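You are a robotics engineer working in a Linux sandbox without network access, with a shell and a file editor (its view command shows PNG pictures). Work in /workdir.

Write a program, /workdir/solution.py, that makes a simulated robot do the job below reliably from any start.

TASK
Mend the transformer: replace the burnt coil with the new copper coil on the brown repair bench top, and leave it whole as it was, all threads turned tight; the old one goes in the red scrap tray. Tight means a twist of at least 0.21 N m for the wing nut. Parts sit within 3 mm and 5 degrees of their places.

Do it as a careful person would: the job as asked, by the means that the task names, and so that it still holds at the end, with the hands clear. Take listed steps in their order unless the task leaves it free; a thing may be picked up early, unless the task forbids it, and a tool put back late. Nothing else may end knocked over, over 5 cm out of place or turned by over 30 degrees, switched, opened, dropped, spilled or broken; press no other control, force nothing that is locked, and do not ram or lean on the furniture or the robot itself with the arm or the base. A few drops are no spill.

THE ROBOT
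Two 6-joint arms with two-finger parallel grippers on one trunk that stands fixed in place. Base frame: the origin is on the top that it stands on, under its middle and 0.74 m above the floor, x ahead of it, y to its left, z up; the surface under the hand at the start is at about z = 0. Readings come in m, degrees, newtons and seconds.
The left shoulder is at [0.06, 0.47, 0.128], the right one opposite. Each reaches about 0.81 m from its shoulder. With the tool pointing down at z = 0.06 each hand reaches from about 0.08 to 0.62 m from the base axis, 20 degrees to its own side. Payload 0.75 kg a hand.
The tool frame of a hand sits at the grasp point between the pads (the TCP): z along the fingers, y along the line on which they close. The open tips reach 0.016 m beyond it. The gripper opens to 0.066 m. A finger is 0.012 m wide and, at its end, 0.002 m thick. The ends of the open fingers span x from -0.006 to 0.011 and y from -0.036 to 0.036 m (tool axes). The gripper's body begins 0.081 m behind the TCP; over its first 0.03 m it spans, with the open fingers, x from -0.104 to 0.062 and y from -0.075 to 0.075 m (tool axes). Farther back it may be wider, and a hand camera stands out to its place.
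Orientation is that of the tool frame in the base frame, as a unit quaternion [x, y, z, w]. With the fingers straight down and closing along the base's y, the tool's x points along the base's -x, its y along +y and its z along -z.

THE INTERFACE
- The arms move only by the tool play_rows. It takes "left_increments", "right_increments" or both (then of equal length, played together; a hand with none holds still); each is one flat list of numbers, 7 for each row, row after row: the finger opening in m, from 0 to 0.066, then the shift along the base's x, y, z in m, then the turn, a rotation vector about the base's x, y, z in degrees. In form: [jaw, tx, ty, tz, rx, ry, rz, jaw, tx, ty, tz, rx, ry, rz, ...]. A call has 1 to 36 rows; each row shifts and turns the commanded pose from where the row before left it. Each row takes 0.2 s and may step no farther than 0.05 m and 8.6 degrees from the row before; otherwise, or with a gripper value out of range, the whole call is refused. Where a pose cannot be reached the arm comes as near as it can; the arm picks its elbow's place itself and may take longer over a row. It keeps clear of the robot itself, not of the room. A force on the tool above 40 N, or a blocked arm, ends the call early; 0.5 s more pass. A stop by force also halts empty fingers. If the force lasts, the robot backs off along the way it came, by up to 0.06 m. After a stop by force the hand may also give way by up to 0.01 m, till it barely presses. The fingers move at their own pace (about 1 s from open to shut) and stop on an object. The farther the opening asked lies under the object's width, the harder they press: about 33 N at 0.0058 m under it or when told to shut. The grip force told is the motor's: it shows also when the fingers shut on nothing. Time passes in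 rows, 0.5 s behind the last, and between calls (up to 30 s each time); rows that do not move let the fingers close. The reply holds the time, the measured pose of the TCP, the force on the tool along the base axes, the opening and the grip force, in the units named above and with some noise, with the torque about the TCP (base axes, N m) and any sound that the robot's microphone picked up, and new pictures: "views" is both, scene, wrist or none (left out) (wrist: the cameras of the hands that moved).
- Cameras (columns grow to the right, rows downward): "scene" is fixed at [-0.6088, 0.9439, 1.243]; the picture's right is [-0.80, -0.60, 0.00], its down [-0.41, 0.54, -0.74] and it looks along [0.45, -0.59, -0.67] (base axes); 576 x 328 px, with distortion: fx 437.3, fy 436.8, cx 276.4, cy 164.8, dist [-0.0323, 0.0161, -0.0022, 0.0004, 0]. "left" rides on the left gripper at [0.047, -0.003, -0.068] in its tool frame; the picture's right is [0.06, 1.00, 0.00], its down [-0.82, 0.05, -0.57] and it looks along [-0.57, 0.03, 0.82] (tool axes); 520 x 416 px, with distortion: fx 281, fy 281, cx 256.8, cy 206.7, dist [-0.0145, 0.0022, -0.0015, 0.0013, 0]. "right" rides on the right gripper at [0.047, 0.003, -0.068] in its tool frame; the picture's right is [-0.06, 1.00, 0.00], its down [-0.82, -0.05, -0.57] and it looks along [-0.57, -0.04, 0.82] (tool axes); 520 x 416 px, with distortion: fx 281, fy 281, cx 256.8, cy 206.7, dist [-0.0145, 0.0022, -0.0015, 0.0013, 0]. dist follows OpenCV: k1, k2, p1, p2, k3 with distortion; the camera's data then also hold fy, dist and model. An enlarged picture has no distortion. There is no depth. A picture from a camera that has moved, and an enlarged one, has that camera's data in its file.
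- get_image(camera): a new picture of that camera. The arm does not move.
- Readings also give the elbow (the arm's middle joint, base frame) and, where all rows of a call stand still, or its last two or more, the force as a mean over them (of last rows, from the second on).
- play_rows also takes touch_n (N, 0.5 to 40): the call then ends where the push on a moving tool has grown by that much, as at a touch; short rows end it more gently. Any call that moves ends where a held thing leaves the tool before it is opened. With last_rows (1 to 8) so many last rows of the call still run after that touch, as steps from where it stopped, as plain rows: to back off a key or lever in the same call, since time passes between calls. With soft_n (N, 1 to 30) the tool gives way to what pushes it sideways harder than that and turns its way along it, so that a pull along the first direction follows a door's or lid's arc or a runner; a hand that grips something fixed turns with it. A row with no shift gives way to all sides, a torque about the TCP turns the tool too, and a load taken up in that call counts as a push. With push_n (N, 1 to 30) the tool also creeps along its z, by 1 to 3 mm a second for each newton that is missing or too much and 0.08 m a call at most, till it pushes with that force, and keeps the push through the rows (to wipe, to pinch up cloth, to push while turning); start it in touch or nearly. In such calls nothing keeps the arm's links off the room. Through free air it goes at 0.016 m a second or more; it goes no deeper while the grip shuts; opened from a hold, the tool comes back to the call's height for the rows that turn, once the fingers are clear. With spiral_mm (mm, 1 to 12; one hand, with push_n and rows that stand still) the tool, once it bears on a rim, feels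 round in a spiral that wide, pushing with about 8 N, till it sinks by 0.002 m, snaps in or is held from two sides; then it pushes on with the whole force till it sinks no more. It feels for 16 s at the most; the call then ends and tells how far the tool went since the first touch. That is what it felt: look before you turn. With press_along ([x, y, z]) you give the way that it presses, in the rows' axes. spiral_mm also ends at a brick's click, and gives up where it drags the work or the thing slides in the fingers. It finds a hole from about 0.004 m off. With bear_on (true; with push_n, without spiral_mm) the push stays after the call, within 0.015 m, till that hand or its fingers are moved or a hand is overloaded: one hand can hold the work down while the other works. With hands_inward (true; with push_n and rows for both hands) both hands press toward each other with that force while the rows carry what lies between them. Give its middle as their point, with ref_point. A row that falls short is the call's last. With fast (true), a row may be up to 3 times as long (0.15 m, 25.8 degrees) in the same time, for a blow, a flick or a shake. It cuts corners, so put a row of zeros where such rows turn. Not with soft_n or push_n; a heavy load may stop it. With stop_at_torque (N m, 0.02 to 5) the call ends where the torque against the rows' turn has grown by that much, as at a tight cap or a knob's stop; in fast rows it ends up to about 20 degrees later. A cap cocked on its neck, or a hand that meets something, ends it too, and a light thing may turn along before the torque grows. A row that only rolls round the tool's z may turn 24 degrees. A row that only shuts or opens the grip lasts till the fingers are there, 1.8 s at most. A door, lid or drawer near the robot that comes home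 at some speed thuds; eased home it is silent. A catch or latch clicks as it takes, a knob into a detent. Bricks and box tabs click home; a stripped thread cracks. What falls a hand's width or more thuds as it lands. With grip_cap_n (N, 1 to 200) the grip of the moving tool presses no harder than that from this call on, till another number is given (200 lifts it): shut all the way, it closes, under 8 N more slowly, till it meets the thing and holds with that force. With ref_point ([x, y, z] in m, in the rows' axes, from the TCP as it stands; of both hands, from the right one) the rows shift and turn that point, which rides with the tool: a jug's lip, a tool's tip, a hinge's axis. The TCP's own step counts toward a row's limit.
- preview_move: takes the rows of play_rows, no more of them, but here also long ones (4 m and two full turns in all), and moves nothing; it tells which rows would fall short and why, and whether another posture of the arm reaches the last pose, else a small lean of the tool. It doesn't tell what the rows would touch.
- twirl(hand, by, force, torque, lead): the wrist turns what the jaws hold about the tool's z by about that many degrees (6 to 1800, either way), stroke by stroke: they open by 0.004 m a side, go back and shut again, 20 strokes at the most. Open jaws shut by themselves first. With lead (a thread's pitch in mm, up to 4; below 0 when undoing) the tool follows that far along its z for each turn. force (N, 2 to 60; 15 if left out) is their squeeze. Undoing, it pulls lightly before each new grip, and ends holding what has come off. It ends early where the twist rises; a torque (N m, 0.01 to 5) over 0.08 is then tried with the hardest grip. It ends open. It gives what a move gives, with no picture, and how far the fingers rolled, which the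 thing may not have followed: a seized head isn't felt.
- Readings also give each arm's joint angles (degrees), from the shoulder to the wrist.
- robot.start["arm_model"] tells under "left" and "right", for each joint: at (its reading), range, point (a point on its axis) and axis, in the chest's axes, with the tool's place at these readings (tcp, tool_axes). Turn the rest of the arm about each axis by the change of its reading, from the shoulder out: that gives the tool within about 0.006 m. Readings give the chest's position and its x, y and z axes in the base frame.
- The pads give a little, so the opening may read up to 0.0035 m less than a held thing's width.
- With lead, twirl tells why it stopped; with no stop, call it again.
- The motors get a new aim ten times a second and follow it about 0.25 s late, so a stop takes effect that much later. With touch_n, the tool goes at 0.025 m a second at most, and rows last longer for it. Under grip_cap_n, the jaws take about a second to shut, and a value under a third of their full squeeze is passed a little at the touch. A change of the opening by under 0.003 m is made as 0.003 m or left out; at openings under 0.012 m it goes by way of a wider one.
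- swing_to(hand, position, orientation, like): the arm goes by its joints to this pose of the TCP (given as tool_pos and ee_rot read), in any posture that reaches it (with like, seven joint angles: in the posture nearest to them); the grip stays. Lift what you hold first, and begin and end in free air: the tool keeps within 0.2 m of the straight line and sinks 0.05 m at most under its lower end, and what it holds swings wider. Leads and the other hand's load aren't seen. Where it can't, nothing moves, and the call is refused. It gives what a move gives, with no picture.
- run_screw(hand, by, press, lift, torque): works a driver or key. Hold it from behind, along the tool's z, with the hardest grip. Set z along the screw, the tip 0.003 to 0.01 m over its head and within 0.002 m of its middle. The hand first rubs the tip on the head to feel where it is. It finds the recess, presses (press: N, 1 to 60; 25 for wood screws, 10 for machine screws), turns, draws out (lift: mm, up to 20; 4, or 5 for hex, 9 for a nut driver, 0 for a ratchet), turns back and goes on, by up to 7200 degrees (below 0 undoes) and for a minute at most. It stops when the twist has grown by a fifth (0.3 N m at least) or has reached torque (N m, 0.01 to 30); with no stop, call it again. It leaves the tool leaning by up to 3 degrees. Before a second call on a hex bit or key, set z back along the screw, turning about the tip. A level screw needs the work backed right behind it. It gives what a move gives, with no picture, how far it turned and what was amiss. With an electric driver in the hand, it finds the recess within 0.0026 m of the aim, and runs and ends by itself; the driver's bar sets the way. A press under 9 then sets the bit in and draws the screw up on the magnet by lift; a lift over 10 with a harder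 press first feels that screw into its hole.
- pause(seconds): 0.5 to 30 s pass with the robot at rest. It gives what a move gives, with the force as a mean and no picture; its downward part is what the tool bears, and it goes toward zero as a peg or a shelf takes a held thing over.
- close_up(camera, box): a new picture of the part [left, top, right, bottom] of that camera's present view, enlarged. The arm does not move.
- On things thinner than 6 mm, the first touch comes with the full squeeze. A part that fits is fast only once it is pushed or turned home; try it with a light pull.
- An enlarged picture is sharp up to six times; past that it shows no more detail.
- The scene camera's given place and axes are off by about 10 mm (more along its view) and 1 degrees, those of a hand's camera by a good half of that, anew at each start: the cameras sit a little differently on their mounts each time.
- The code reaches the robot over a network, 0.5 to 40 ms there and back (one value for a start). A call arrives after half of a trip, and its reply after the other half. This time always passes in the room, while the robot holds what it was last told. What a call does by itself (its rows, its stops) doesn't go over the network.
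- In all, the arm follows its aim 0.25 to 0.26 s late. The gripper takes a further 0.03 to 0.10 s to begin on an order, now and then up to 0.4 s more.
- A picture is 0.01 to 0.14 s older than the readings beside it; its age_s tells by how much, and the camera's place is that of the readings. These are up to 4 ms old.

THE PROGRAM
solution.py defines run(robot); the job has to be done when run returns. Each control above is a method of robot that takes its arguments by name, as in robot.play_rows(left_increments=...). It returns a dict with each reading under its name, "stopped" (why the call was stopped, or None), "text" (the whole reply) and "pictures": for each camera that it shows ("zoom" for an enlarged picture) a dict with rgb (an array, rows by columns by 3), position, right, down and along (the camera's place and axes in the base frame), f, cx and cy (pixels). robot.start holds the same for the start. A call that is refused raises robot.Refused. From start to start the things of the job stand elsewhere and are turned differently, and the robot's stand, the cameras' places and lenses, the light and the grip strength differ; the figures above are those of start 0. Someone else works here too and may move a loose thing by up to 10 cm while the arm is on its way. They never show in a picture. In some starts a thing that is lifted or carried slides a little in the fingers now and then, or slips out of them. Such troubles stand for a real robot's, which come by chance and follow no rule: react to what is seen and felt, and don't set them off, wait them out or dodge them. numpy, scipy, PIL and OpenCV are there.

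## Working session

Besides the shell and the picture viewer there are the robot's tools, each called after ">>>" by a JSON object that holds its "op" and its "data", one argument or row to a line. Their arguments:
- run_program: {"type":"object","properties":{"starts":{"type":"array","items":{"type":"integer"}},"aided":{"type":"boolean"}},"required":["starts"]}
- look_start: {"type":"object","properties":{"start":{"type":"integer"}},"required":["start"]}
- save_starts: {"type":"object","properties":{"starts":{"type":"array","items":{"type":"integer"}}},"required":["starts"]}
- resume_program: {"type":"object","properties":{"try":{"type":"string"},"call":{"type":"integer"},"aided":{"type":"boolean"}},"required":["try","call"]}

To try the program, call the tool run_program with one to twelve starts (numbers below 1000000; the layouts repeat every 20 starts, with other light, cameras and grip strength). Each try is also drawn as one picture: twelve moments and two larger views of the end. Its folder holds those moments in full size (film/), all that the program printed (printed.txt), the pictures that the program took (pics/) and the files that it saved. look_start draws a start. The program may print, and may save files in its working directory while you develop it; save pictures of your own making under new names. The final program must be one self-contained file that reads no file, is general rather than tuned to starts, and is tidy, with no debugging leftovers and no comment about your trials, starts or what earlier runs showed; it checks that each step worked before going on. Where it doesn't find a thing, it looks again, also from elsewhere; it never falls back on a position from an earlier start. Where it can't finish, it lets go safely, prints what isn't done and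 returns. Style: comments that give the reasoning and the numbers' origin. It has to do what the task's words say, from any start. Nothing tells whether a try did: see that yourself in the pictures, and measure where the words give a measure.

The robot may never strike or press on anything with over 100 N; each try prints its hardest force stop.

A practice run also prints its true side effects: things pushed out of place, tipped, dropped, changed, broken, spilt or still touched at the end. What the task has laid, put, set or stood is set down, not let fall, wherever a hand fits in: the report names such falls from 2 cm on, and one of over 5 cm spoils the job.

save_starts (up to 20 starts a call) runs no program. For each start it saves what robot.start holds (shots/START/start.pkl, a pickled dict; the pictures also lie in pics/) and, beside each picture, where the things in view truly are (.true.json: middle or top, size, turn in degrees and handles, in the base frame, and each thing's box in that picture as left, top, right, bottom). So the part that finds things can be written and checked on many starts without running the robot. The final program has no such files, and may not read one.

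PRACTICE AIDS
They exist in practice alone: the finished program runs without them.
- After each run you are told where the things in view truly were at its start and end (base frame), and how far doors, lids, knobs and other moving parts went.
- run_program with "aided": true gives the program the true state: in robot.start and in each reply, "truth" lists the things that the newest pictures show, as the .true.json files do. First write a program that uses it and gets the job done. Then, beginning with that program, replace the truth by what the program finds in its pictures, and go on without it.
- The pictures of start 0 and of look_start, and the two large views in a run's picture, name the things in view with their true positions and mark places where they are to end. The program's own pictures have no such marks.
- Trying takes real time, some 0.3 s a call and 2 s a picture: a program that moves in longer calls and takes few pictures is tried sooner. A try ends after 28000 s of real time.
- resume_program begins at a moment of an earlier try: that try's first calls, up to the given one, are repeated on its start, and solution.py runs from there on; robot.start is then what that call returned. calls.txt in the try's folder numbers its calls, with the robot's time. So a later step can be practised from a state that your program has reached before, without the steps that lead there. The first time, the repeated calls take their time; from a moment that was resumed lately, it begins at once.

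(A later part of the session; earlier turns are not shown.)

>>> {"op": "run_program", "data": {
  "starts": [14,1,2,5,8,13]
}}

```text
start 14: the program ran to its end; ended at 1353 s after 954 calls; force stops 2, the hardest at 49 N; side effects: none; picture: runs/044_start14/film.png
truly, at the start (base frame, m): copper coil middle [0.255, 0.015, 0.056], turned -90.0 degrees; copper coil middle [0.195, -0.374, 0.03], turned -38.0 degrees; copper coil middle [0.255, -0.095, 0.056], turned -90.0 degrees; clamp channel middle [0.255, -0.04, 0.093], turned -90.0 degrees; wing nut middle [0.255, 0.046, 0.107], turned -90.0 degrees; wing nut middle [0.255, -0.126, 0.107], turned -90.0 degrees; burnt coil middle [0.255, -0.04, 0.056], turned -90.0 degrees; red scrap tray top [0.285, 0.235, 0.004], turned -90.0 degrees; leaflet middle [0.454, -0.175, 0.133], turned -90.0 degrees; transformer core middle [0.255, -0.04, 0.057], turned -90.0 degrees; red scrap tray middle [0.285, 0.235, 0.015], turned -90.0 degrees; yellow wound tooth middle [-0.015, -0.3, 0.034], turned -84.0 degrees
truly, at the end (base frame, m): copper coil middle [0.255, 0.015, 0.056], turned -90.0 degrees; copper coil middle [0.104, -0.114, 0.03], turned 82.0 degrees; copper coil middle [0.255, -0.095, 0.056], turned -90.0 degrees; laminated bar middle [0.255, -0.04, 0.088], turned -90.0 degrees; clamp channel middle [0.255, -0.04, 0.094], turned -90.0 degrees; wing nut middle [0.255, 0.046, 0.107], turned -90.0 degrees; wing nut middle [0.149, -0.209, 0.005], turned 53.0 degrees; burnt coil middle [0.255, -0.04, 0.056], turned -90.0 degrees; red scrap tray top [0.285, 0.235, 0.004], turned -90.0 degrees; yellow wound tooth middle [-0.015, -0.3, 0.034], turned -84.0 degrees; transformer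 core middle [0.255, -0.04, 0.057], turned -90.0 degrees; red scrap tray middle [0.285, 0.235, 0.015], turned -90.0 degrees; leaflet middle [0.454, -0.175, 0.133], turned -90.0 degrees
done

start 1: the program ran to its end; ended at 981 s after 775 calls; force stops 0; side effects: none; picture: runs/044_start1/film.png
truly, at the start (base frame, m): copper coil middle [0.255, 0.065, 0.056], turned -90.0 degrees; copper coil middle [0.2, -0.216, 0.03], turned -18.0 degrees; copper coil middle [0.255, -0.045, 0.056], turned -90.0 degrees; clamp channel middle [0.255, 0.01, 0.093], turned -90.0 degrees; wing nut middle [0.255, 0.096, 0.107], turned -90.0 degrees; wing nut middle [0.255, -0.076, 0.107], turned -90.0 degrees; burnt coil middle [0.255, 0.01, 0.056], turned -90.0 degrees; red scrap tray top [0.285, 0.285, 0.004], turned -90.0 degrees; transformer core middle [0.255, 0.01, 0.057], turned -90.0 degrees; leaflet middle [0.508, 0.052, 0.133], turned -94.0 degrees; red scrap tray middle [0.285, 0.285, 0.015], turned -90.0 degrees; yellow wound tooth middle [-0.015, -0.25, 0.034], turned -84.0 degrees
truly, at the end (base frame, m): copper coil middle [0.255, 0.065, 0.056], turned -90.0 degrees; copper coil middle [0.145, -0.147, 0.023], turned -179.0 degrees; copper coil middle [0.255, -0.045, 0.056], turned -90.0 degrees; clamp channel middle [0.255, 0.01, 0.094], turned -90.0 degrees; wing nut middle [0.279, -0.198, 0.009], turned 140.0 degrees; burnt coil middle [0.255, 0.01, 0.056], turned -90.0 degrees; transformer core middle [0.255, 0.01, 0.057], turned -90.0 degrees; red scrap tray middle [0.285, 0.285, 0.015], turned -90.0 degrees; yellow wound tooth middle [-0.015, -0.25, 0.034], turned -84.0 degrees; leaflet middle [0.508, 0.052, 0.133],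 turned -94.0 degrees
done

start 2: the program ran to its end; ended at 986 s after 623 calls; force stops 0; side effects: none; picture: runs/044_start2/film.png
truly, at the start (base frame, m): copper coil middle [0.155, 0.015, 0.056], turned -90.0 degrees; copper coil middle [0.077, -0.316, 0.03], turned -47.0 degrees; copper coil middle [0.155, -0.095, 0.056], turned -90.0 degrees; laminated bar middle [0.155, -0.04, 0.088], turned -90.0 degrees; clamp channel middle [0.155, -0.04, 0.093], turned -90.0 degrees; wing nut middle [0.155, 0.046, 0.107], turned -90.0 degrees; wing nut middle [0.155, -0.126, 0.107], turned -90.0 degrees; burnt coil middle [0.155, -0.04, 0.056], turned -90.0 degrees; red scrap tray top [0.185, 0.235, 0.004], turned -90.0 degrees; leaflet middle [0.4, -0.2, 0.133], turned -76.0 degrees; transformer core middle [0.155, -0.04, 0.057], turned -90.0 degrees; red scrap tray middle [0.185, 0.235, 0.015], turned -90.0 degrees
truly, at the end (base frame, m): 
done

start 5: the program ran to its end; ended at 1079 s after 778 calls; force stops 6, the hardest at 47 N; side effects: none; picture: runs/044_start5/film.png
truly, at the start (base frame, m): copper coil middle [0.205, 0.065, 0.056], turned -90.0 degrees; copper coil middle [0.317, -0.06, 0.03], turned -166.0 degrees; copper coil middle [0.205, -0.045, 0.056], turned -90.0 degrees; laminated bar middle [0.205, 0.01, 0.088], turned -90.0 degrees; clamp channel middle [0.205, 0.01, 0.093], turned -90.0 degrees; wing nut middle [0.205, 0.096, 0.107], turned -90.0 degrees; wing nut middle [0.205, -0.076, 0.107], turned -90.0 degrees; burnt coil middle [0.205, 0.01, 0.056], turned -90.0 degrees; red scrap tray top [0.235, 0.285, 0.004], turned -90.0 degrees; transformer core middle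 [0.205, 0.01, 0.057], turned -90.0 degrees; leaflet middle [0.482, -0.03, 0.133], turned -83.0 degrees; red scrap tray middle [0.235, 0.285, 0.015], turned -90.0 degrees
truly, at the end (base frame, m): copper coil middle [0.205, 0.065, 0.056], turned -90.0 degrees; copper coil middle [0.214, -0.184, 0.03], turned 58.0 degrees; copper coil middle [0.205, -0.045, 0.056], turned -90.0 degrees; laminated bar middle [0.205, 0.01, 0.088], turned -90.0 degrees; clamp channel middle [0.205, 0.01, 0.094], turned -90.0 degrees; wing nut middle [0.205, 0.096, 0.107], turned -90.0 degrees; wing nut middle [0.158, -0.188, 0.005], turned 135.0 degrees; burnt coil middle [0.205, 0.01, 0.056], turned -90.0 degrees; red scrap tray top [0.235, 0.285, 0.004], turned -90.0 degrees; transformer core middle [0.205, 0.01, 0.057], turned -90.0 degrees; yellow wound tooth middle [-0.065, -0.25, 0.034], turned -84.0 degrees; red scrap tray middle [0.235, 0.285, 0.015], turned -90.0 degrees; leaflet middle [0.482, -0.03, 0.133], turned -83.0 degrees
done

start 8: the program ran to its end; ended at 1262 s after 937 calls; force stops 6, the hardest at 63 N; side effects: trafo nut2 is still touched; picture: runs/044_start8/film.png
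truly, at the start (base frame, m): copper coil middle [0.155, 0.015, 0.056], turned -90.0 degrees; copper coil middle [-0.042, -0.162, 0.03], turned 56.0 degrees; copper coil middle [0.155, -0.095, 0.056], turned -90.0 degrees; clamp channel middle [0.155, -0.04, 0.093], turned -90.0 degrees; wing nut middle [0.155, 0.046, 0.107], turned -90.0 degrees; wing nut middle [0.155, -0.126, 0.107], turned -90.0 degrees; burnt coil middle [0.155, -0.04, 0.056], turned -90.0 degrees; red scrap tray top [0.185, 0.235, 0.004], turned -90.0 degrees; leaflet middle [0.448, 0.033, 0.133], turned -97.0 degrees; transformer core middle [0.155, -0.04, 0.057], turned -90.0 degrees; red scrap tray middle [0.185, 0.235, 0.015], turned -90.0 degrees
truly, at the end (base frame, m): copper coil middle [0.155, 0.015, 0.056], turned -90.0 degrees; copper coil middle [-0.095, -0.151, 0.03], turned -39.0 degrees; copper coil middle [0.155, -0.095, 0.056], turned -90.0 degrees; clamp channel middle [0.155, -0.04, 0.094], turned -90.0 degrees; wing nut middle [0.155, 0.046, 0.107], turned -90.0 degrees; wing nut middle [0.476, -0.524, 0.281], turned -84.0 degrees; burnt coil middle [0.155, -0.04, 0.056], turned -90.0 degrees; red scrap tray top [0.185, 0.235, 0.004], turned -90.0 degrees; red scrap tray middle [0.185, 0.235, 0.015], turned -90.0 degrees; transformer core middle [0.155, -0.04, 0.057], turned -90.0 degrees; leaflet middle [0.448, 0.033, 0.133], turned -97.0 degrees
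step 0 Failed('the way of the right hand is blocked')

start 13: the program ran to its end; ended at 799 s after 594 calls; force stops 0; side effects: none; picture: runs/044_start13/film.png
truly, at the start (base frame, m): copper coil middle [0.155, 0.015, 0.056], turned -90.0 degrees; copper coil middle [0.08, -0.201, 0.03], turned -7.0 degrees; copper coil middle [0.155, -0.095, 0.056], turned -90.0 degrees; clamp channel middle [0.155, -0.04, 0.093], turned -90.0 degrees; wing nut middle [0.155, 0.046, 0.107], turned -90.0 degrees; wing nut middle [0.155, -0.126, 0.107], turned -90.0 degrees; burnt coil middle [0.155, -0.04, 0.056], turned -90.0 degrees; red scrap tray top [0.185, 0.235, 0.004], turned -90.0 degrees; leaflet middle [0.398, -0.097, 0.133], turned -96.0 degrees; transformer core middle [0.155, -0.04, 0.057], turned -90.0 degrees; red scrap tray middle [0.185, 0.235, 0.015], turned -90.0 degrees
truly, at the end (base frame, m): copper coil middle [0.155, 0.015, 0.056], turned -90.0 degrees; copper coil middle [-0.033, -0.165, 0.03], turned 108.0 degrees; copper coil middle [0.155, -0.095, 0.056], turned -90.0 degrees; clamp channel middle [0.155, -0.04, 0.094], turned -90.0 degrees; wing nut middle [0.155, 0.046, 0.107], turned -90.0 degrees; wing nut middle [-0.123, -0.134, 0.005], turned -34.0 degrees; burnt coil middle [0.155, -0.04, 0.056], turned -90.0 degrees; red scrap tray top [0.185, 0.235, 0.004], turned -90.0 degrees; yellow wound tooth middle [-0.115, -0.3, 0.034], turned -84.0 degrees; red scrap tray middle [0.185, 0.235, 0.015], turned -90.0 degrees; transformer core middle [0.155, -0.04, 0.057], turned -90.0 degrees
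done
```

```bash
cd /workdir; for s in 14 1 2 5 8 13; do echo == $s; grep -h "DROP\|RECOVERED\|FAILED\|LOCATED\|ENDED\|ASTRAY\|MAKESHIFT\|NO PLAN" runs/044_start$s/notes.txt | sed -E 's/ others.*//; s/ was .*//; s/ +/ /g; s/stopped in row [0-9]+ \((left|right) hand\): //' | cut -c1-100 | awk '{printf "%s\n",$0}' | head -42; done
```

```text
== 14
[107 151] plan new coil #16 18.4 right MAKESHIFT twist 16 tilt 5 lean 5 across -90
[156 247] DROP copper coil [ 108.04 -137.44 121.27]
[165 261] LOCATED new coil False [ 186.54 -144.53 25.73 -30.43 108.64 -110.17]
[166 261] plan new coil #0 21.8 right MAKESHIFT twist -122 tilt 44 lean 45 across 90
[212 321] RECOVERED
[216 328] DROP copper coil [ 56.46 -108.04 121.32]
[226 345] LOCATED new coil False [135.29 -72.19 2.59 -0.32 -0.19 -79.1 ]
[241 365] RECOVERED
[245 372] DROP copper coil [ 128.14 -127.45 121.02]
[263 411] LOCATED new coil False [ 63.11 -181.85 1.58 -0.37 -0.31 -54.36]
[276 428] RECOVERED
[425 616] DROP wing nut [ 135.62 -198.19 120.34]
[437 631] LOCATED right wing nut False [ 89.42 -193.52 3.65 24.44 96.43 -31.53]
[438 631] plan right wing nut #0 24.7 right MAKESHIFT twist 63 tilt 38 lean 60 across -170
[486 687] RECOVERED
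[490 694] DROP wing nut [ 155.81 -217.55 120.67]
[502 709] LOCATED right wing nut False [ 102.31 -208.64 4.78 121.86 -30.73 96.69]
[503 709] plan right wing nut #0 25.4 right MAKESHIFT twist 72 tilt 42 lean 60 across -0
[554 773] RECOVERED
[558 782] DROP wing nut [ 184.17 -199.79 119.27]
[570 796] LOCATED right wing nut False [ 236.92 -215.73 13.59 -97.35 -85.54 -66.21]
[571 796] plan right wing nut #0 28.3 right MAKESHIFT twist 19 tilt 19 lean 135 across -170
[602 844] LOCATED right wing nut False [ 250.47 -195.6 6.92 -61.63 -105.2 -39.27]
[603 844] plan right wing nut #0 28.7 right MAKESHIFT twist 62 tilt 22 lean 140 across 180
[636 887] plan right wing nut #0 28.6 right MAKESHIFT twist 74 tilt 10 lean 100 across 160
[647 905] ENDED the held thing left the tool; the commanded pose is now the measured one
[663 927] LOCATED right wing nut False [ 136.64 -201.5 4.19 -38.58 -97.57 -28.38]
[664 927] plan right wing nut #0 27.8 right MAKESHIFT twist 62 tilt 12 lean 115 across 180
[705 979] plan right wing nut #0 28.5 right MAKESHIFT twist 74 tilt 2 lean 90 across 160
[733 1022] LOCATED right wing nut False [ 162.2 -211.87 5.38 -24.58 -87.73 -32.99]
[734 1022] plan right wing nut #0 27.1 right MAKESHIFT twist -108 tilt 30 lean 60 across -0
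[761 1065] LOCATED right wing nut False [ 164.47 -210.42 6.04 -34.69 -87.84 -39.31]
[762 1065] plan right wing nut #0 27.8 right MAKESHIFT twist 62 tilt 4 lean 90 across 180
[772 1089] ENDED the force on the tool passed its limit at 49 N (the readings are from after the sto
[788 1112] LOCATED right wing nut False [ 164.26 -209.36 2.83 -31.53 -84.09 -41.51]
[789 1112] plan right wing nut #0 28.1 right MAKESHIFT twist 62 tilt 6 lean 85 across 180
[804 1142] ENDED the force on the tool passed its limit at 43 N (the readings are from after the sto
[820 1163] LOCATED right wing nut False [ 164.38 -210.25 6.3 -37.46 -86.76 -36.32]
[821 1163] plan right wing nut #0 27.6 right MAKESHIFT twist 62 tilt 2 lean 90 across 180
[853 1219] LOCATED right wing nut False [ 169.07 -206.34 2.55 -53.41 -73.71 -33.53]
[854 1219] plan right wing nut #0 28.2 right MAKESHIFT twist 53 tilt 5 lean 90 across 170
[905 1289] plan right wing nut #0 27.6 right MAKESHIFT twist 20 tilt 1 lean 115 across 180
== 1
[113 202] DROP copper coil [136.37 -89.59 122.58]
[132 248] LOCATED new coil False [ 18.48 -162.75 22.36 -84.32 -56.04 -86.23]
[133 248] plan new coil #0 25.9 right MAKESHIFT twist -28 tilt 1 lean 90 across 180
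[166 286] plan new coil #0 21.0 right MAKESHIFT twist 0 tilt 40 lean 50 across 180
[202 336] LOCATED new coil False [ 145.2 -163.04 7.76 -71.45 -55.81 -86.3 ]
[203 336] plan new coil #0 22.3 right MAKESHIFT twist 0 tilt 20 lean 60 across 180
[237 375] plan new coil #0 25.9 right MAKESHIFT twist 0 tilt 0 lean 90 across 180
[271 410] plan new coil #0 25.9 right MAKESHIFT twist 0 tilt 0 lean 90 across 180
[305 443] plan new coil #0 25.9 right MAKESHIFT twist -1 tilt 0 lean 90 across 180
[339 476] plan new coil #0 25.9 right MAKESHIFT twist -0 tilt 0 lean 90 across 180
[372 508] plan new coil #0 25.9 right MAKESHIFT twist -0 tilt 0 lean 90 across 180
[405 540] plan new coil #0 25.9 right MAKESHIFT twist 0 tilt 0 lean 90 across 180
[440 574] plan new coil #0 25.9 right MAKESHIFT twist -0 tilt 0 lean 90 across 180
[473 606] plan new coil #0 25.9 right MAKESHIFT twist 0 tilt 0 lean 90 across 180
[486 620] FAILED too many mishaps
[638 804] DROP wing nut [ 311.86 -149.37 119.87]
[651 822] LOCATED right wing nut False [ 270.91 -136.11 -25.37 5.48 6.4 70.93]
[652 822] plan right wing nut #0 20.6 right MAKESHIFT twist 4 tilt 18 lean 20 across -10
[698 884] RECOVERED
[702 894] DROP wing nut [ 280.13 -200.36 119.55]
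[714 908] LOCATED right wing nut False [ 314.92 -227.85 -3.34 -0.48 -0.29 -128.78]
[728 926] RECOVERED
[732 933] DROP wing nut [ 309.51 -186.08 123.22]
[744 948] LOCATED right wing nut False [ 338.11 -221.13 -2.81 -0.28 0.02 -157.39]
[757 963] RECOVERED
== 2
[98 160] plan new coil #5 19.0 right MAKESHIFT twist -41 tilt 25 lean 25 across -90
[152 252] DROP copper coil [ -4.58 -203.68 120.2 ]
[161 266] LOCATED new coil False [ -41. -238.07 -0.04 -0.17 -1.17 -88.92]
[176 284] RECOVERED
[180 292] DROP copper coil [ 13.47 -145.78 122.18]
[189 305] LOCATED new coil False [ 35.76 -120.47 0.24 -1.3 -0.06 -86.01]
[204 325] RECOVERED
[208 333] DROP copper coil [ 50.87 -176.98 121.96]
[226 394] LOCATED new coil False [ 29.69 -236.76 24.35 0.18 -90.9 -1.62]
[227 394] plan new coil #0 18.6 right MAKESHIFT twist 73 tilt 36 lean 55 across 180
[276 458] RECOVERED
[424 644] DROP wing nut [ 213.5 -244.9 120.22]
[448 677] LOCATED right wing nut False [ 165.66 -192.37 7.22 9.77 7.08 43.74]
[449 677] plan right wing nut #0 21.7 right MAKESHIFT twist -4 tilt 20 lean 15 across 20
[465 706] LOCATED right wing nut False [ 165.92 -192.11 7.9 10.52 6.77 43.78]
[466 706] plan right wing nut #0 21.8 right MAKESHIFT twist -14 tilt 19 lean 15 across 10
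[482 735] LOCATED right wing nut False [ 165.4 -191.03 7.01 11.17 6.53 43.91]
[483 735] plan right wing nut #0 21.9 right MAKESHIFT twist -4 tilt 18 lean 10 across 20
[499 765] LOCATED right wing nut False [ 166.63 -191.92 8.46 10.52 6.19 44.48]
[500 765] plan right wing nut #0 21.6 right MAKESHIFT twist -13 tilt 19 lean 15 across 10
[516 795] LOCATED right wing nut False [ 168.36 -189.83 5.75 6.42 -11.99 44.05]
[533 824] LOCATED right wing nut False [ 166. -192.11 8.29 10.28 7.45 43.8 ]
[534 824] plan right wing nut #0 21.9 right MAKESHIFT twist -4 tilt 20 lean 15 across 20
[550 854] LOCATED right wing nut False [ 166.55 -191.35 8.41 11.2 6.08 44.3 ]
[551 854] plan right wing nut #0 21.7 right MAKESHIFT twist -14 tilt 20 lean 15 across 10
[567 884] LOCATED right wing nut False [ 168.51 -189.45 5.18 7.38 -12.48 43.88]
[584 914] LOCATED right wing nut False [ 166.09 -191.97 8.16 10.29 7.85 43.83]
[585 914] plan right wing nut #0 22.0 right MAKESHIFT twist -4 tilt 20 lean 15 across 20
[601 944] LOCATED right wing nut False [ 168.6 -189.51 5.41 6.54 -11.91 44.05]
[618 974] LOCATED right wing nut False [ 169.83 -193.04 7.3 -6.44 -11.23 44.3 ]
[623 986] FAILED too many mishaps
== 5
[111 201] DROP copper coil [ 123.88 -128.95 124.93]
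[120 216] LOCATED new coil False [ 76.88 -99.13 25.95 72.34 -63.68 -63.97]
[121 216] plan new coil #0 25.8 right MAKESHIFT twist -83 tilt 5 lean 95 across 90
[160 288] plan new coil #0 19.9 right MAKESHIFT twist -100 tilt 30 lean 60 across 90
[204 338] RECOVERED
[208 346] DROP copper coil [ 229.11 -197.91 123.45]
[217 360] LOCATED new coil False [ 219.21 -187.12 1.42 -0.14 -0.64 -112.52]
[233 381] RECOVERED
[237 388] DROP copper coil [ 227.29 -168.26 121.43]
[246 403] LOCATED new coil False [ 152.3 -202.34 26.59 -26.34 112.24 -112.76]
[247 403] plan new coil #0 19.0 right MAKESHIFT twist 50 tilt 30 lean 60 across -90
[291 460] RECOVERED
[439 640] DROP wing nut [ 35.75 -149.89 122.95]
[463 671] LOCATED right wing nut False [ 140. -202.86 5.36 -77.16 -66.51 -77.98]
[464 671] plan right wing nut #0 36.3 right MAKESHIFT twist 5 tilt 26 lean 105 across 160
[492 709] LOCATED right wing nut False [ 142.46 -203.18 4.69 -81.49 -56.8 -81.03]
[493 709] plan right wing nut #0 70.4 right MAKESHIFT twist -2 tilt 36 lean 120 across 160
[519 746] LOCATED right wing nut False [ 140.88 -192.49 8.29 -115.26 -67.6 -69.81]
[520 746] plan right wing nut #0 51.2 right MAKESHIFT twist -22 tilt 30 lean 145 across -160
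[546 781] LOCATED right wing nut False [ 133.75 -192.26 5.92 -79.68 -73.21 -98.01]
[547 781] plan right wing nut #0 33.5 right MAKESHIFT twist -8 tilt 27 lean 110 across 180
[590 839] LOCATED right wing nut False [ 139.41 -195.15 5.55 -92.74 -37.69 -77.07]
[591 839] plan right wing nut #0 76.9 right MAKESHIFT twist -12 tilt 45 lean 135 across 160
[601 857] ENDED the force on the tool passed its limit at 40 N (the readings are from after the stop
[617 877] LOCATED right wing nut False [ 139.45 -195.37 5.42 -92.45 -37.56 -77.21]
[620 877] plan right wing nut #2 84.6 right MAKESHIFT twist -12 tilt 45 lean 135 across 160
[629 894] ENDED the force on the tool passed its limit at 41 N (the readings are from after the stop
[645 914] LOCATED right wing nut False [ 139.37 -194.82 5.83 -92.67 -37.83 -76.84]
[647 914] plan right wing nut #1 91.1 right MAKESHIFT twist -12 tilt 30 lean 120 across 160
[656 931] ENDED the force on the tool passed its limit at 47 N (the readings are from after the stop
[672 950] LOCATED right wing nut False [ 139.35 -195.06 5.62 -92.93 -37.99 -76.62]
[675 950] plan right wing nut #2 97.8 right MAKESHIFT twist -11 tilt 43 lean 130 across 180
[680 962] ENDED out of reach
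[700 982] LOCATED right wing nut False [ 139.22 -195.22 5.78 -92.76 -37.66 -76.85]
[703 982] plan right wing nut #2 93.8 right MAKESHIFT twist -11 tilt 36 lean 125 across 170
[720 1008] ENDED the force on the tool passed its limit at 40 N (the readings are from after the sto
[724 1013] ENDED the held thing left the tool; the commanded pose is now the measured one
[737 1028] LOCATED right wing nut False [ 145.73 -192.45 8.15 -126.93 -53.54 -76.8 ]
[738 1028] plan right wing nut #0 33.7 right MAKESHIFT twist -31 tilt 23 lean 140 across -170
[748 1042] ENDED the force on the tool passed its limit at 45 N (the readings are from after the sto
[764 1062] LOCATED right wing nut False [ 145.06 -192.07 8.17 -126.92 -52.76 -75.96]
[765 1062] plan right wing nut #0 34.4 right MAKESHIFT twist -36 tilt 20 lean 130 across -160
== 8
[112 216] DROP copper coil [ 53.4 -150.22 124.12]
[121 231] LOCATED new coil False [ 108.24 -101.77 22.99 -9.63 -89.66 -11.14]
[122 231] plan new coil #0 24.4 right MAKESHIFT twist -100 tilt 30 lean 60 across -0
[178 317] RECOVERED
[182 324] DROP copper coil [ 8.87 -197.74 119.17]
[191 339] LOCATED new coil False [ -68.92 -218.69 25.95 -32.41 -107.76 108.33]
[192 339] plan new coil #0 25.8 right MAKESHIFT twist -65 tilt 5 lean 85 across -90
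[223 376] plan new coil #0 25.2 right MAKESHIFT twist -80 tilt 5 lean 95 across 90
[263 421] plan new coil #0 25.2 right MAKESHIFT twist 24 tilt 0 lean 90 across 90
[295 452] plan new coil #0 25.2 right MAKESHIFT twist 24 tilt 0 lean 90 across 90
[328 484] plan new coil #0 25.2 right MAKESHIFT twist 24 tilt 0 lean 90 across 90
[371 524] plan new coil #0 24.1 right MAKESHIFT twist 24 tilt 30 lean 60 across 90
[425 590] RECOVERED
[429 597] DROP copper coil [-104.77 -132.45 121.65]
[439 613] LOCATED new coil False [ -93.36 -192.92 28.56 -58.87 82.13 -76.39]
[440 613] plan new coil #0 21.6 right MAKESHIFT twist 50 tilt 31 lean 60 across -90
[463 653] LOCATED new coil False [ -95.74 -192.31 27.37 -71.25 86.66 -75.05]
[464 653] plan new coil #0 23.8 right MAKESHIFT twist 52 tilt 40 lean 60 across -90
[488 695] LOCATED new coil False [ -90.55 -190.84 20.73 116.11 -19.28 126. ]
[489 695] plan new coil #0 25.5 right MAKESHIFT twist 50 tilt 4 lean 85 across -0
[522 738] plan new coil #0 18.9 right MAKESHIFT twist 78 tilt 35 lean 55 across 180
[571 801] RECOVERED
[729 1012] DROP wing nut [ 201.71 -283.76 122. ]
[753 1045] LOCATED right wing nut False [ 286.77 -303.1 9.13 -151.79 -8.09 -91.72]
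[754 1045] plan right wing nut #0 27.3 right MAKESHIFT twist -29 tilt 18 lean 100 across 180
[808 1105] plan right wing nut #0 36.1 right MAKESHIFT twist -25 tilt 22 lean 140 across 180
[842 1147] plan right wing nut #0 27.4 right MAKESHIFT twist 72 tilt 36 lean 55 across -170
[886 1202] ENDED the held thing left the tool; the commanded pose is now the measured one
[899 1220] LOCATED right wing nut False [ 321.9 -465.9 -0.37 -1.17 -0.66 -151.71]
[917 1245] RECOVERED
[919 1251] ENDED the force on the tool passed its limit at 50 N (the readings are from after the sto
[922 1253] ENDED the force on the tool passed its limit at 46 N (the readings are from after the sto
[925 1255] ENDED the force on the tool passed its limit at 51 N (the readings are from after the sto
[926 1256] FAILED the way of the right hand is blocked
[930 1257] ENDED the force on the tool passed its limit at 42 N (the readings are from after the sto
[933 1259] ENDED the force on the tool passed its limit at 63 N (the readings are from after the sto
[936 1261] ENDED the force on the tool passed its limit at 44 N (the readings are from after the sto
== 13
[109 205] DROP copper coil [ -27.61 -150.03 120.3 ]
[118 219] LOCATED new coil False [ -17.44 -193.46 22.78 90.51 -47.25 84.06]
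[119 219] plan new coil #0 22.7 right MAKESHIFT twist 14 tilt 31 lean 60 across -0
[163 272] RECOVERED
[167 279] DROP copper coil [ 1.69 -157.28 121.47]
[176 294] LOCATED new coil False [ -20.88 -173.96 1.06 1.28 -0.24 89.26]
[189 311] RECOVERED
[193 317] DROP copper coil [ -7.74 -149.44 121.96]
[202 332] LOCATED new coil False [ 30.32 -166.53 27.08 -63.55 -81.04 77.39]
[203 332] plan new coil #0 18.9 right MAKESHIFT twist -88 tilt 37 lean 55 across -90
[255 394] RECOVERED
[410 591] DROP wing nut [-146.22 -132.04 120.97]
[423 608] LOCATED right wing nut False [-120.24 -129.27 3.26 -103.4 -53.65 -115.07]
[424 608] plan right wing nut #0 28.1 right MAKESHIFT twist -77 tilt 21 lean 110 across -170
[449 644] ENDED the held thing left the tool; the commanded pose is now the measured one
[463 664] LOCATED right wing nut False [-121.48 -126.84 5.45 -99.75 -61.98 -111.13]
[464 664] plan right wing nut #0 28.5 right MAKESHIFT twist -72 tilt 28 lean 120 across -160
[494 709] LOCATED right wing nut False [-108.27 -122.15 7.38 -101.29 -80.56 -61.92]
[495 709] plan right wing nut #0 29.9 right MAKESHIFT twist 141 tilt 8 lean 110 across -0
[541 769] plan right wing nut #0 27.3 right MAKESHIFT twist -62 tilt 9 lean 100 across 180
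[551 791] ENDED out of reach
[555 794] ENDED out of reach
[571 796] ENDED out of reach
[582 798] ENDED out of reach
[591 799] ENDED out of reach
[591 799] FAILED the way of the right hand is blocked
```

```bash
cd /workdir; wc -l dev/p*.py dev/devhead.py dev/exp*.py dev/final.py mk.sh; cat dev/final.py; cat mk.sh; ls runs | tail -20; nproc
```

```text
   299 dev/p1_motion.py
   373 dev/p2_vision.py
   106 dev/p3_parts.py
    40 dev/p3z_bench.py
   357 dev/p4_cell.py
   864 dev/p5_job.py
     8 dev/prof.py
    41 dev/devhead.py
    35 dev/exp.py
    35 dev/exp_drop.py
    19 dev/exp_job.py
    43 dev/exp_job2.py
     4 dev/final.py
     3 mk.sh
  2227 total
import re
src=''.join(open('/workdir/dev/'+f).read() for f in 'p1_motion.py p2_vision.py p3_parts.py p3z_bench.py p4_cell.py p5_job.py'.split())
src=''.join(l for l in src.splitlines(True) if not l.rstrip().endswith('#dev'))
open('/workdir/solution.py','w').write(src)
cd /workdir
cat dev/p1_motion.py dev/p2_vision.py dev/p3_parts.py dev/p3z_bench.py dev/p4_cell.py dev/p5_job.py dev/devhead.py dev/exp.py > dev/build.py
cp dev/build.py solution.py
041_start30
041_start34
042_start21
042_start22
042_start25
042_start28
042_start30
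042_start34
043_start1
043_start13
043_start14
043_start2
043_start5
043_start8
044_start1
044_start13
044_start14
044_start2
044_start5
044_start8
2
```

```bash
cd /workdir; cat dev/p1_motion.py
```

```text
from contextlib import suppress
from functools import cached_property, lru_cache

import cv2
import numpy as np
from scipy import ndimage
from scipy.linalg import block_diag
from scipy.spatial import ConvexHull
from scipy.spatial.transform import Rotation as Rot

MM = 0.001
DEG = np.pi / 180
OPEN = 0.066
UP = np.array([0.0, 0.0, 1.0])
ROW_UNITS = np.array([1, 1, 1, DEG, DEG, DEG])
SHORT = 'out of reach'


class Failed(Exception):
    """A step could not be made to work."""


class Crooked(Exception):
    """A hand has its part, but not in a way that it can work with."""


class Missing(Exception):
    """A part is not where it was, or has slipped out of the hand."""


class Lost(Exception):
    """The transformer is not where it was."""


MISHAPS = Crooked, Missing, Lost
TROUBLES = Failed, *MISHAPS


# ---------------------------------------------------------------- poses

def rot(v):
    return cv2.Rodrigues(np.asarray(v, float).reshape(3))[0]


def rotvec(R):
    return Rot.from_matrix(R[:3, :3]).as_rotvec()


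def pose(p=(0, 0, 0), R=None):
    T = np.eye(4)
    T[:3, 3] = p
    if R is not None:
        T[:3, :3] = R[:3, :3]
    return T


def inv(T):
    return pose(-T[:3, :3].T @ T[:3, 3], T[:3, :3].T)


def apply(T, P):
    return np.asarray(P, float) @ T[:3, :3].T + T[:3, 3]


def rz(a):
    return rot([0, 0, a])


def yaw_of(T):
    return np.arctan2(T[1, 0], T[0, 0])


def heading_of(T):
    """Which way a tool's camera looks, told by the line on which the fingers close."""
    return np.arctan2(-T[0, 1], T[1, 1])


def tilt_of(T):
    """How far the z axis of a pose is from plumb, up or down."""
    return np.arccos(min(abs(T[2, 2]), 1))


def wrap(a, period=2 * np.pi):
    return (a + period / 2) % period - period / 2


def shifted(T, d):
    return pose(T[:3, 3] + d, T)


def level(T, z=0.0):
    """The pose T set upright at the height z."""
    return pose([*T[:2, 3], z], rz(yaw_of(T)))


def gap(A, B):
    """Shift and turn, along the base axes, that lead from pose A to pose B."""
    return np.r_[B[:3, 3] - A[:3, 3], rotvec(B[:3, :3] @ A[:3, :3].T)]


def moved(T, d):
    return pose(T[:3, 3] + d[:3], rot(d[3:]) @ T[:3, :3])


def down(p, heading):
    """Tool pointing down at p; its camera looks along the given heading."""
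    return pose(p, rz(heading) @ np.diag([-1.0, 1.0, -1.0]))


# ---------------------------------------------------------------- arms

class Arm:
    JOINTS = [0, 1, 3, 4, 5, 6]
    EDGES = np.array([[-0.15, -0.4, -0.8, -0.2, -0.25, -0.22], [0.15, 0.15, 0.1, 0.2, 0.25, 0.22]]) * DEG
    STIFFNESS = np.array([80.0, 80.0, 80.0, 11.0, 11.0, 11.0])

    def __init__(self, cell, side):
        self.cell, self.side = cell, side
        start = cell.robot.start
        model = start['arm_model'][side]
        chest = np.array(start['chest position'])
        self.q_at = np.radians(model['at'])[self.JOINTS]
        self.limits = np.radians(model['range'])[self.JOINTS]
        self.points = np.array(model['point'])[self.JOINTS] + chest
        axes = np.array(model['axis'])[self.JOINTS]
        self.axes = axes / np.linalg.norm(axes, axis=1)[:, None]
        self.tool_at = pose(np.array(model['tcp']) + chest,
                            Rot.from_matrix(np.array(model['tool_axes']).T).as_matrix())
        self.shoulder = self.points[1]
        self.jaw, self.weight = OPEN, 0.0
        self.read(start)
        self.command, self.learned = self.T, np.zeros((2, 6))

    def chain(self, q):
        """Tool pose and Jacobian at the joint angles q."""
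        T = np.eye(4)
        points, axes = np.empty((6, 3)), np.empty((6, 3))
        for j in range(6):
            points[j], axes[j] = apply(T, self.points[j]), T[:3, :3] @ self.axes[j]
            R = rot(self.axes[j] * (q[j] - self.q_at[j]))
            T = T @ pose(self.points[j] - R @ self.points[j], R)
        T = T @ self.tool_at
        return T, np.vstack([np.cross(axes, T[:3, 3] - points).T, axes.T])

    def fk(self, q):
        return self.chain(q)[0]

    def ik(self, T, q):
        q = q.copy()
        for _ in range(40):
            now, J = self.chain(q)
            e = gap(now, T)
            if np.abs(e).max() < 1e-6:
                break
            step = np.linalg.solve(J.T @ J + 1e-5 * np.eye(6), J.T @ e)
            q += step * min(1.0, 0.3 / np.abs(step).max())
        return q

    def read(self, reply):
        s = self.side
        q = np.radians(reply[s + '_joint angles'])[self.JOINTS]
        told = pose(reply[s + '_tool_pos'], Rot.from_quat(reply[s + '_ee_rot']).as_matrix())
        T, J = self.chain(q)
        w = np.r_[[1 / (0.1 * MM)] * 3, [1 / (0.12 * DEG)] * 3]
        A = np.vstack([J * w[:, None], np.eye(6) / (0.1 * DEG)])
        self.q = q + np.linalg.lstsq(A, np.r_[gap(T, told) * w, np.zeros(6)], rcond=None)[0]
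        self.T = self.fk(self.q)
        self.force = np.array(reply.get(s + '_mean force', reply[s + '_wrist_force']))
        self.torque = np.array(reply[s + '_torque'])
        self.width = reply[s + '_grip_width']
        self.squeeze = reply[s + '_gripper_force']

    def rows(self, rows, **options):
        """Play rows of (opening, shift, turn in radians) and keep track of the commanded pose."""
        flat, wanted, command = [], self.command, self.command
        for row in rows:
            # Steps count in tenths of a millimetre; what is rounded off one is made up in the next.
            wanted = moved(wanted, row[1:])
            step = (gap(command, wanted) / ROW_UNITS).round(4)
            command = moved(command, step * ROW_UNITS)
            flat += [float(row[0]), *step.tolist()]
        reply = self.cell.call('play_rows', **{self.side + '_increments': flat}, **options)
        self.jaw, self.command = rows[-1][0], command
        # A row that falls short ends the call too, though that does not count as a stop.
        stopped = reply['stopped'] or (SHORT if SHORT in reply['text'] else None)
        if stopped:
            note(self.cell, 'ENDED', stopped)  #dev
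            self.sync()
        return stopped

    def sync(self):
        """Rows only shift the commanded pose. A swing to where the arm is sets it outright."""
        T = self.led(self.q, 0)
        try:
            self.cell.call('swing_to', hand=self.side, position=T[:3, 3].tolist(),
                           orientation=Rot.from_matrix(T[:3, :3]).as_quat().tolist(),
                           like=np.insert(np.degrees(self.q), 2, 0).tolist())
        except self.cell.robot.Refused:
            T = self.T
        self.command = T

    def polar(self, T):
        """Azimuth and distance from the shoulder, and the wrist's twist away from that azimuth."""
        dx, dy = T[:2, 3] - self.shoulder[:2]
        azimuth = np.arctan2(dy, dx)
        return azimuth, np.hypot(dx, dy), wrap(heading_of(T) - azimuth)

    def stretch(self, T):
        """Distance from the shoulder to the wrist."""
        return np.linalg.norm(apply(T @ inv(self.tool_at), self.points[4]) - self.shoulder)

    def led(self, q, way):
        """The pose to command so that the joints go to q (way: -1 or 1) or stay there (way: 0)."""
        T, J = self.chain(q)
        low, high = self.EDGES + self.learned
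        low[1] -= 3.9 * DEG * self.polar(T)[1]
        return self.fk(q + (low + high) / 2 + way * (high - low) / 2 + self.weight * J[2] / self.STIFFNESS)

    def aim(self, poses, **options):
        """Command these poses in turn, within the limits for a row (0.05 m, 8.6 degrees)."""
        rows = []
        for a, b in zip([self.command] + poses, poses):
            d = gap(a, b)
            n = 1 + int(max(np.linalg.norm(d[:3]) / 0.049, np.linalg.norm(d[3:]) / (8.5 * DEG)))
            rows += [np.r_[self.jaw, d / n]] * n
        for k in range(0, len(rows), 36):
            stopped = self.rows(rows[k:k + 36], **options)
            if stopped:
                return stopped
        return None

    def roll_rows(self, angle, step, jaw):
        """Rows that turn the last joint alone; a positive angle is counter-clockwise from above."""
        n = 1 + int(abs(angle) / step)
        return [np.r_[jaw, 0, 0, 0, -self.command[:3, 2] * angle / n]] * n

    def track(self, path, **options):
        """Lead the joints through path, one band ahead of them, and leave the aim where they end."""
        poses, way, last = [], np.zeros(6), self.q
        for q in path:
            way = np.clip(way + (q - last) / (0.15 * DEG), -1, 1)
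            poses.append(self.led(q, way))
            last = q
        return self.aim(poses + [poses[-1], poses[-1], self.led(last, 0)], **options)

    def go(self, *stations, step=0.025, **options):
        """Straight lines through the given readings."""
        path, T = [self.q], self.T
        for station in stations:
            d = gap(T, station)
            n = int(max(1, np.ceil(np.linalg.norm(d[:3]) / step), np.ceil(np.linalg.norm(d[3:]) / (6 * DEG))))
            for k in range(1, n + 1):
                path.append(self.ik(moved(T, d * k / n), path[-1]))
            T = station
        return self.track(path[1:], **options)

    def dip(self, depth, rows=1, **options):
        """Down (or up) by the shoulder alone. Returns how far the tool went."""
        start = self.T[2, 3]
        turn = np.eye(6)[1] * -depth / self.chain(self.q)[1][2, 1]
        self.track([self.q + turn * (k + 1) / rows for k in range(rows)], **options)
        return start - self.T[2, 3]

    def relax(self):
        return self.aim([self.led(self.q, 0)])

    def settle(self, T, tol=0.3 * MM, tol_z=1.5 * MM, tilt=1 * DEG, yaw=1 * DEG, tries=16, point=(0, 0, 0)):
        w = 1 / np.r_[tol, tol, tol_z, tilt, tilt, yaw]
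        goal = T @ pose(point)
        for _ in range(tries):
            now, J = self.chain(self.q)
            e = gap(now @ pose(point), goal) * w
            if np.hypot(*e[:2]) < 1 and np.abs(e[2:]).max() < 1:
                break
            if np.linalg.norm(gap(now, T)[:3]) > 0.02:
                note(self.cell, 'ASTRAY', mmdeg(gap(now, T)))  #dev
                self.sync()
                return SHORT
            J[:3] += np.cross(J[3:].T, now[:3, :3] @ point).T
            A = J * w[:, None]
            best = None
            for mask in range(1, 64):
                use = [j for j in range(6) if mask >> j & 1]
                dq = np.zeros(6)
                dq[use] = np.linalg.lstsq(A[:, use], e, rcond=None)[0]
                risk = (0.08 * DEG + 0.15 * np.abs(dq[use])) * np.linalg.norm(A[:, use], axis=0)
                cost = np.sum((e - A @ dq) ** 2) + 0.3 * np.sum(risk ** 2)
                if best is None or cost < best[0]:
                    best = cost, dq
            dq = np.clip(best[1], -2 * DEG, 2 * DEG)
            way, before = np.sign(dq), self.q
            stopped = self.aim([self.led(before + dq, way)] * 3 + [self.led(before + dq, 0)])
            if stopped:
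                return stopped
            got = self.q - before
            lesson = 0.4 * (dq - got) + 0.03 * DEG * way * (got * way < 0.25 * np.abs(dq))
            most = np.array([0.6, 1.5, 1.2, 0.6, 1.0, 0.6]) * DEG
            self.learned = np.clip(0.97 * self.learned + lesson * [way <= 0, way >= 0], -most, most)
        return None
```

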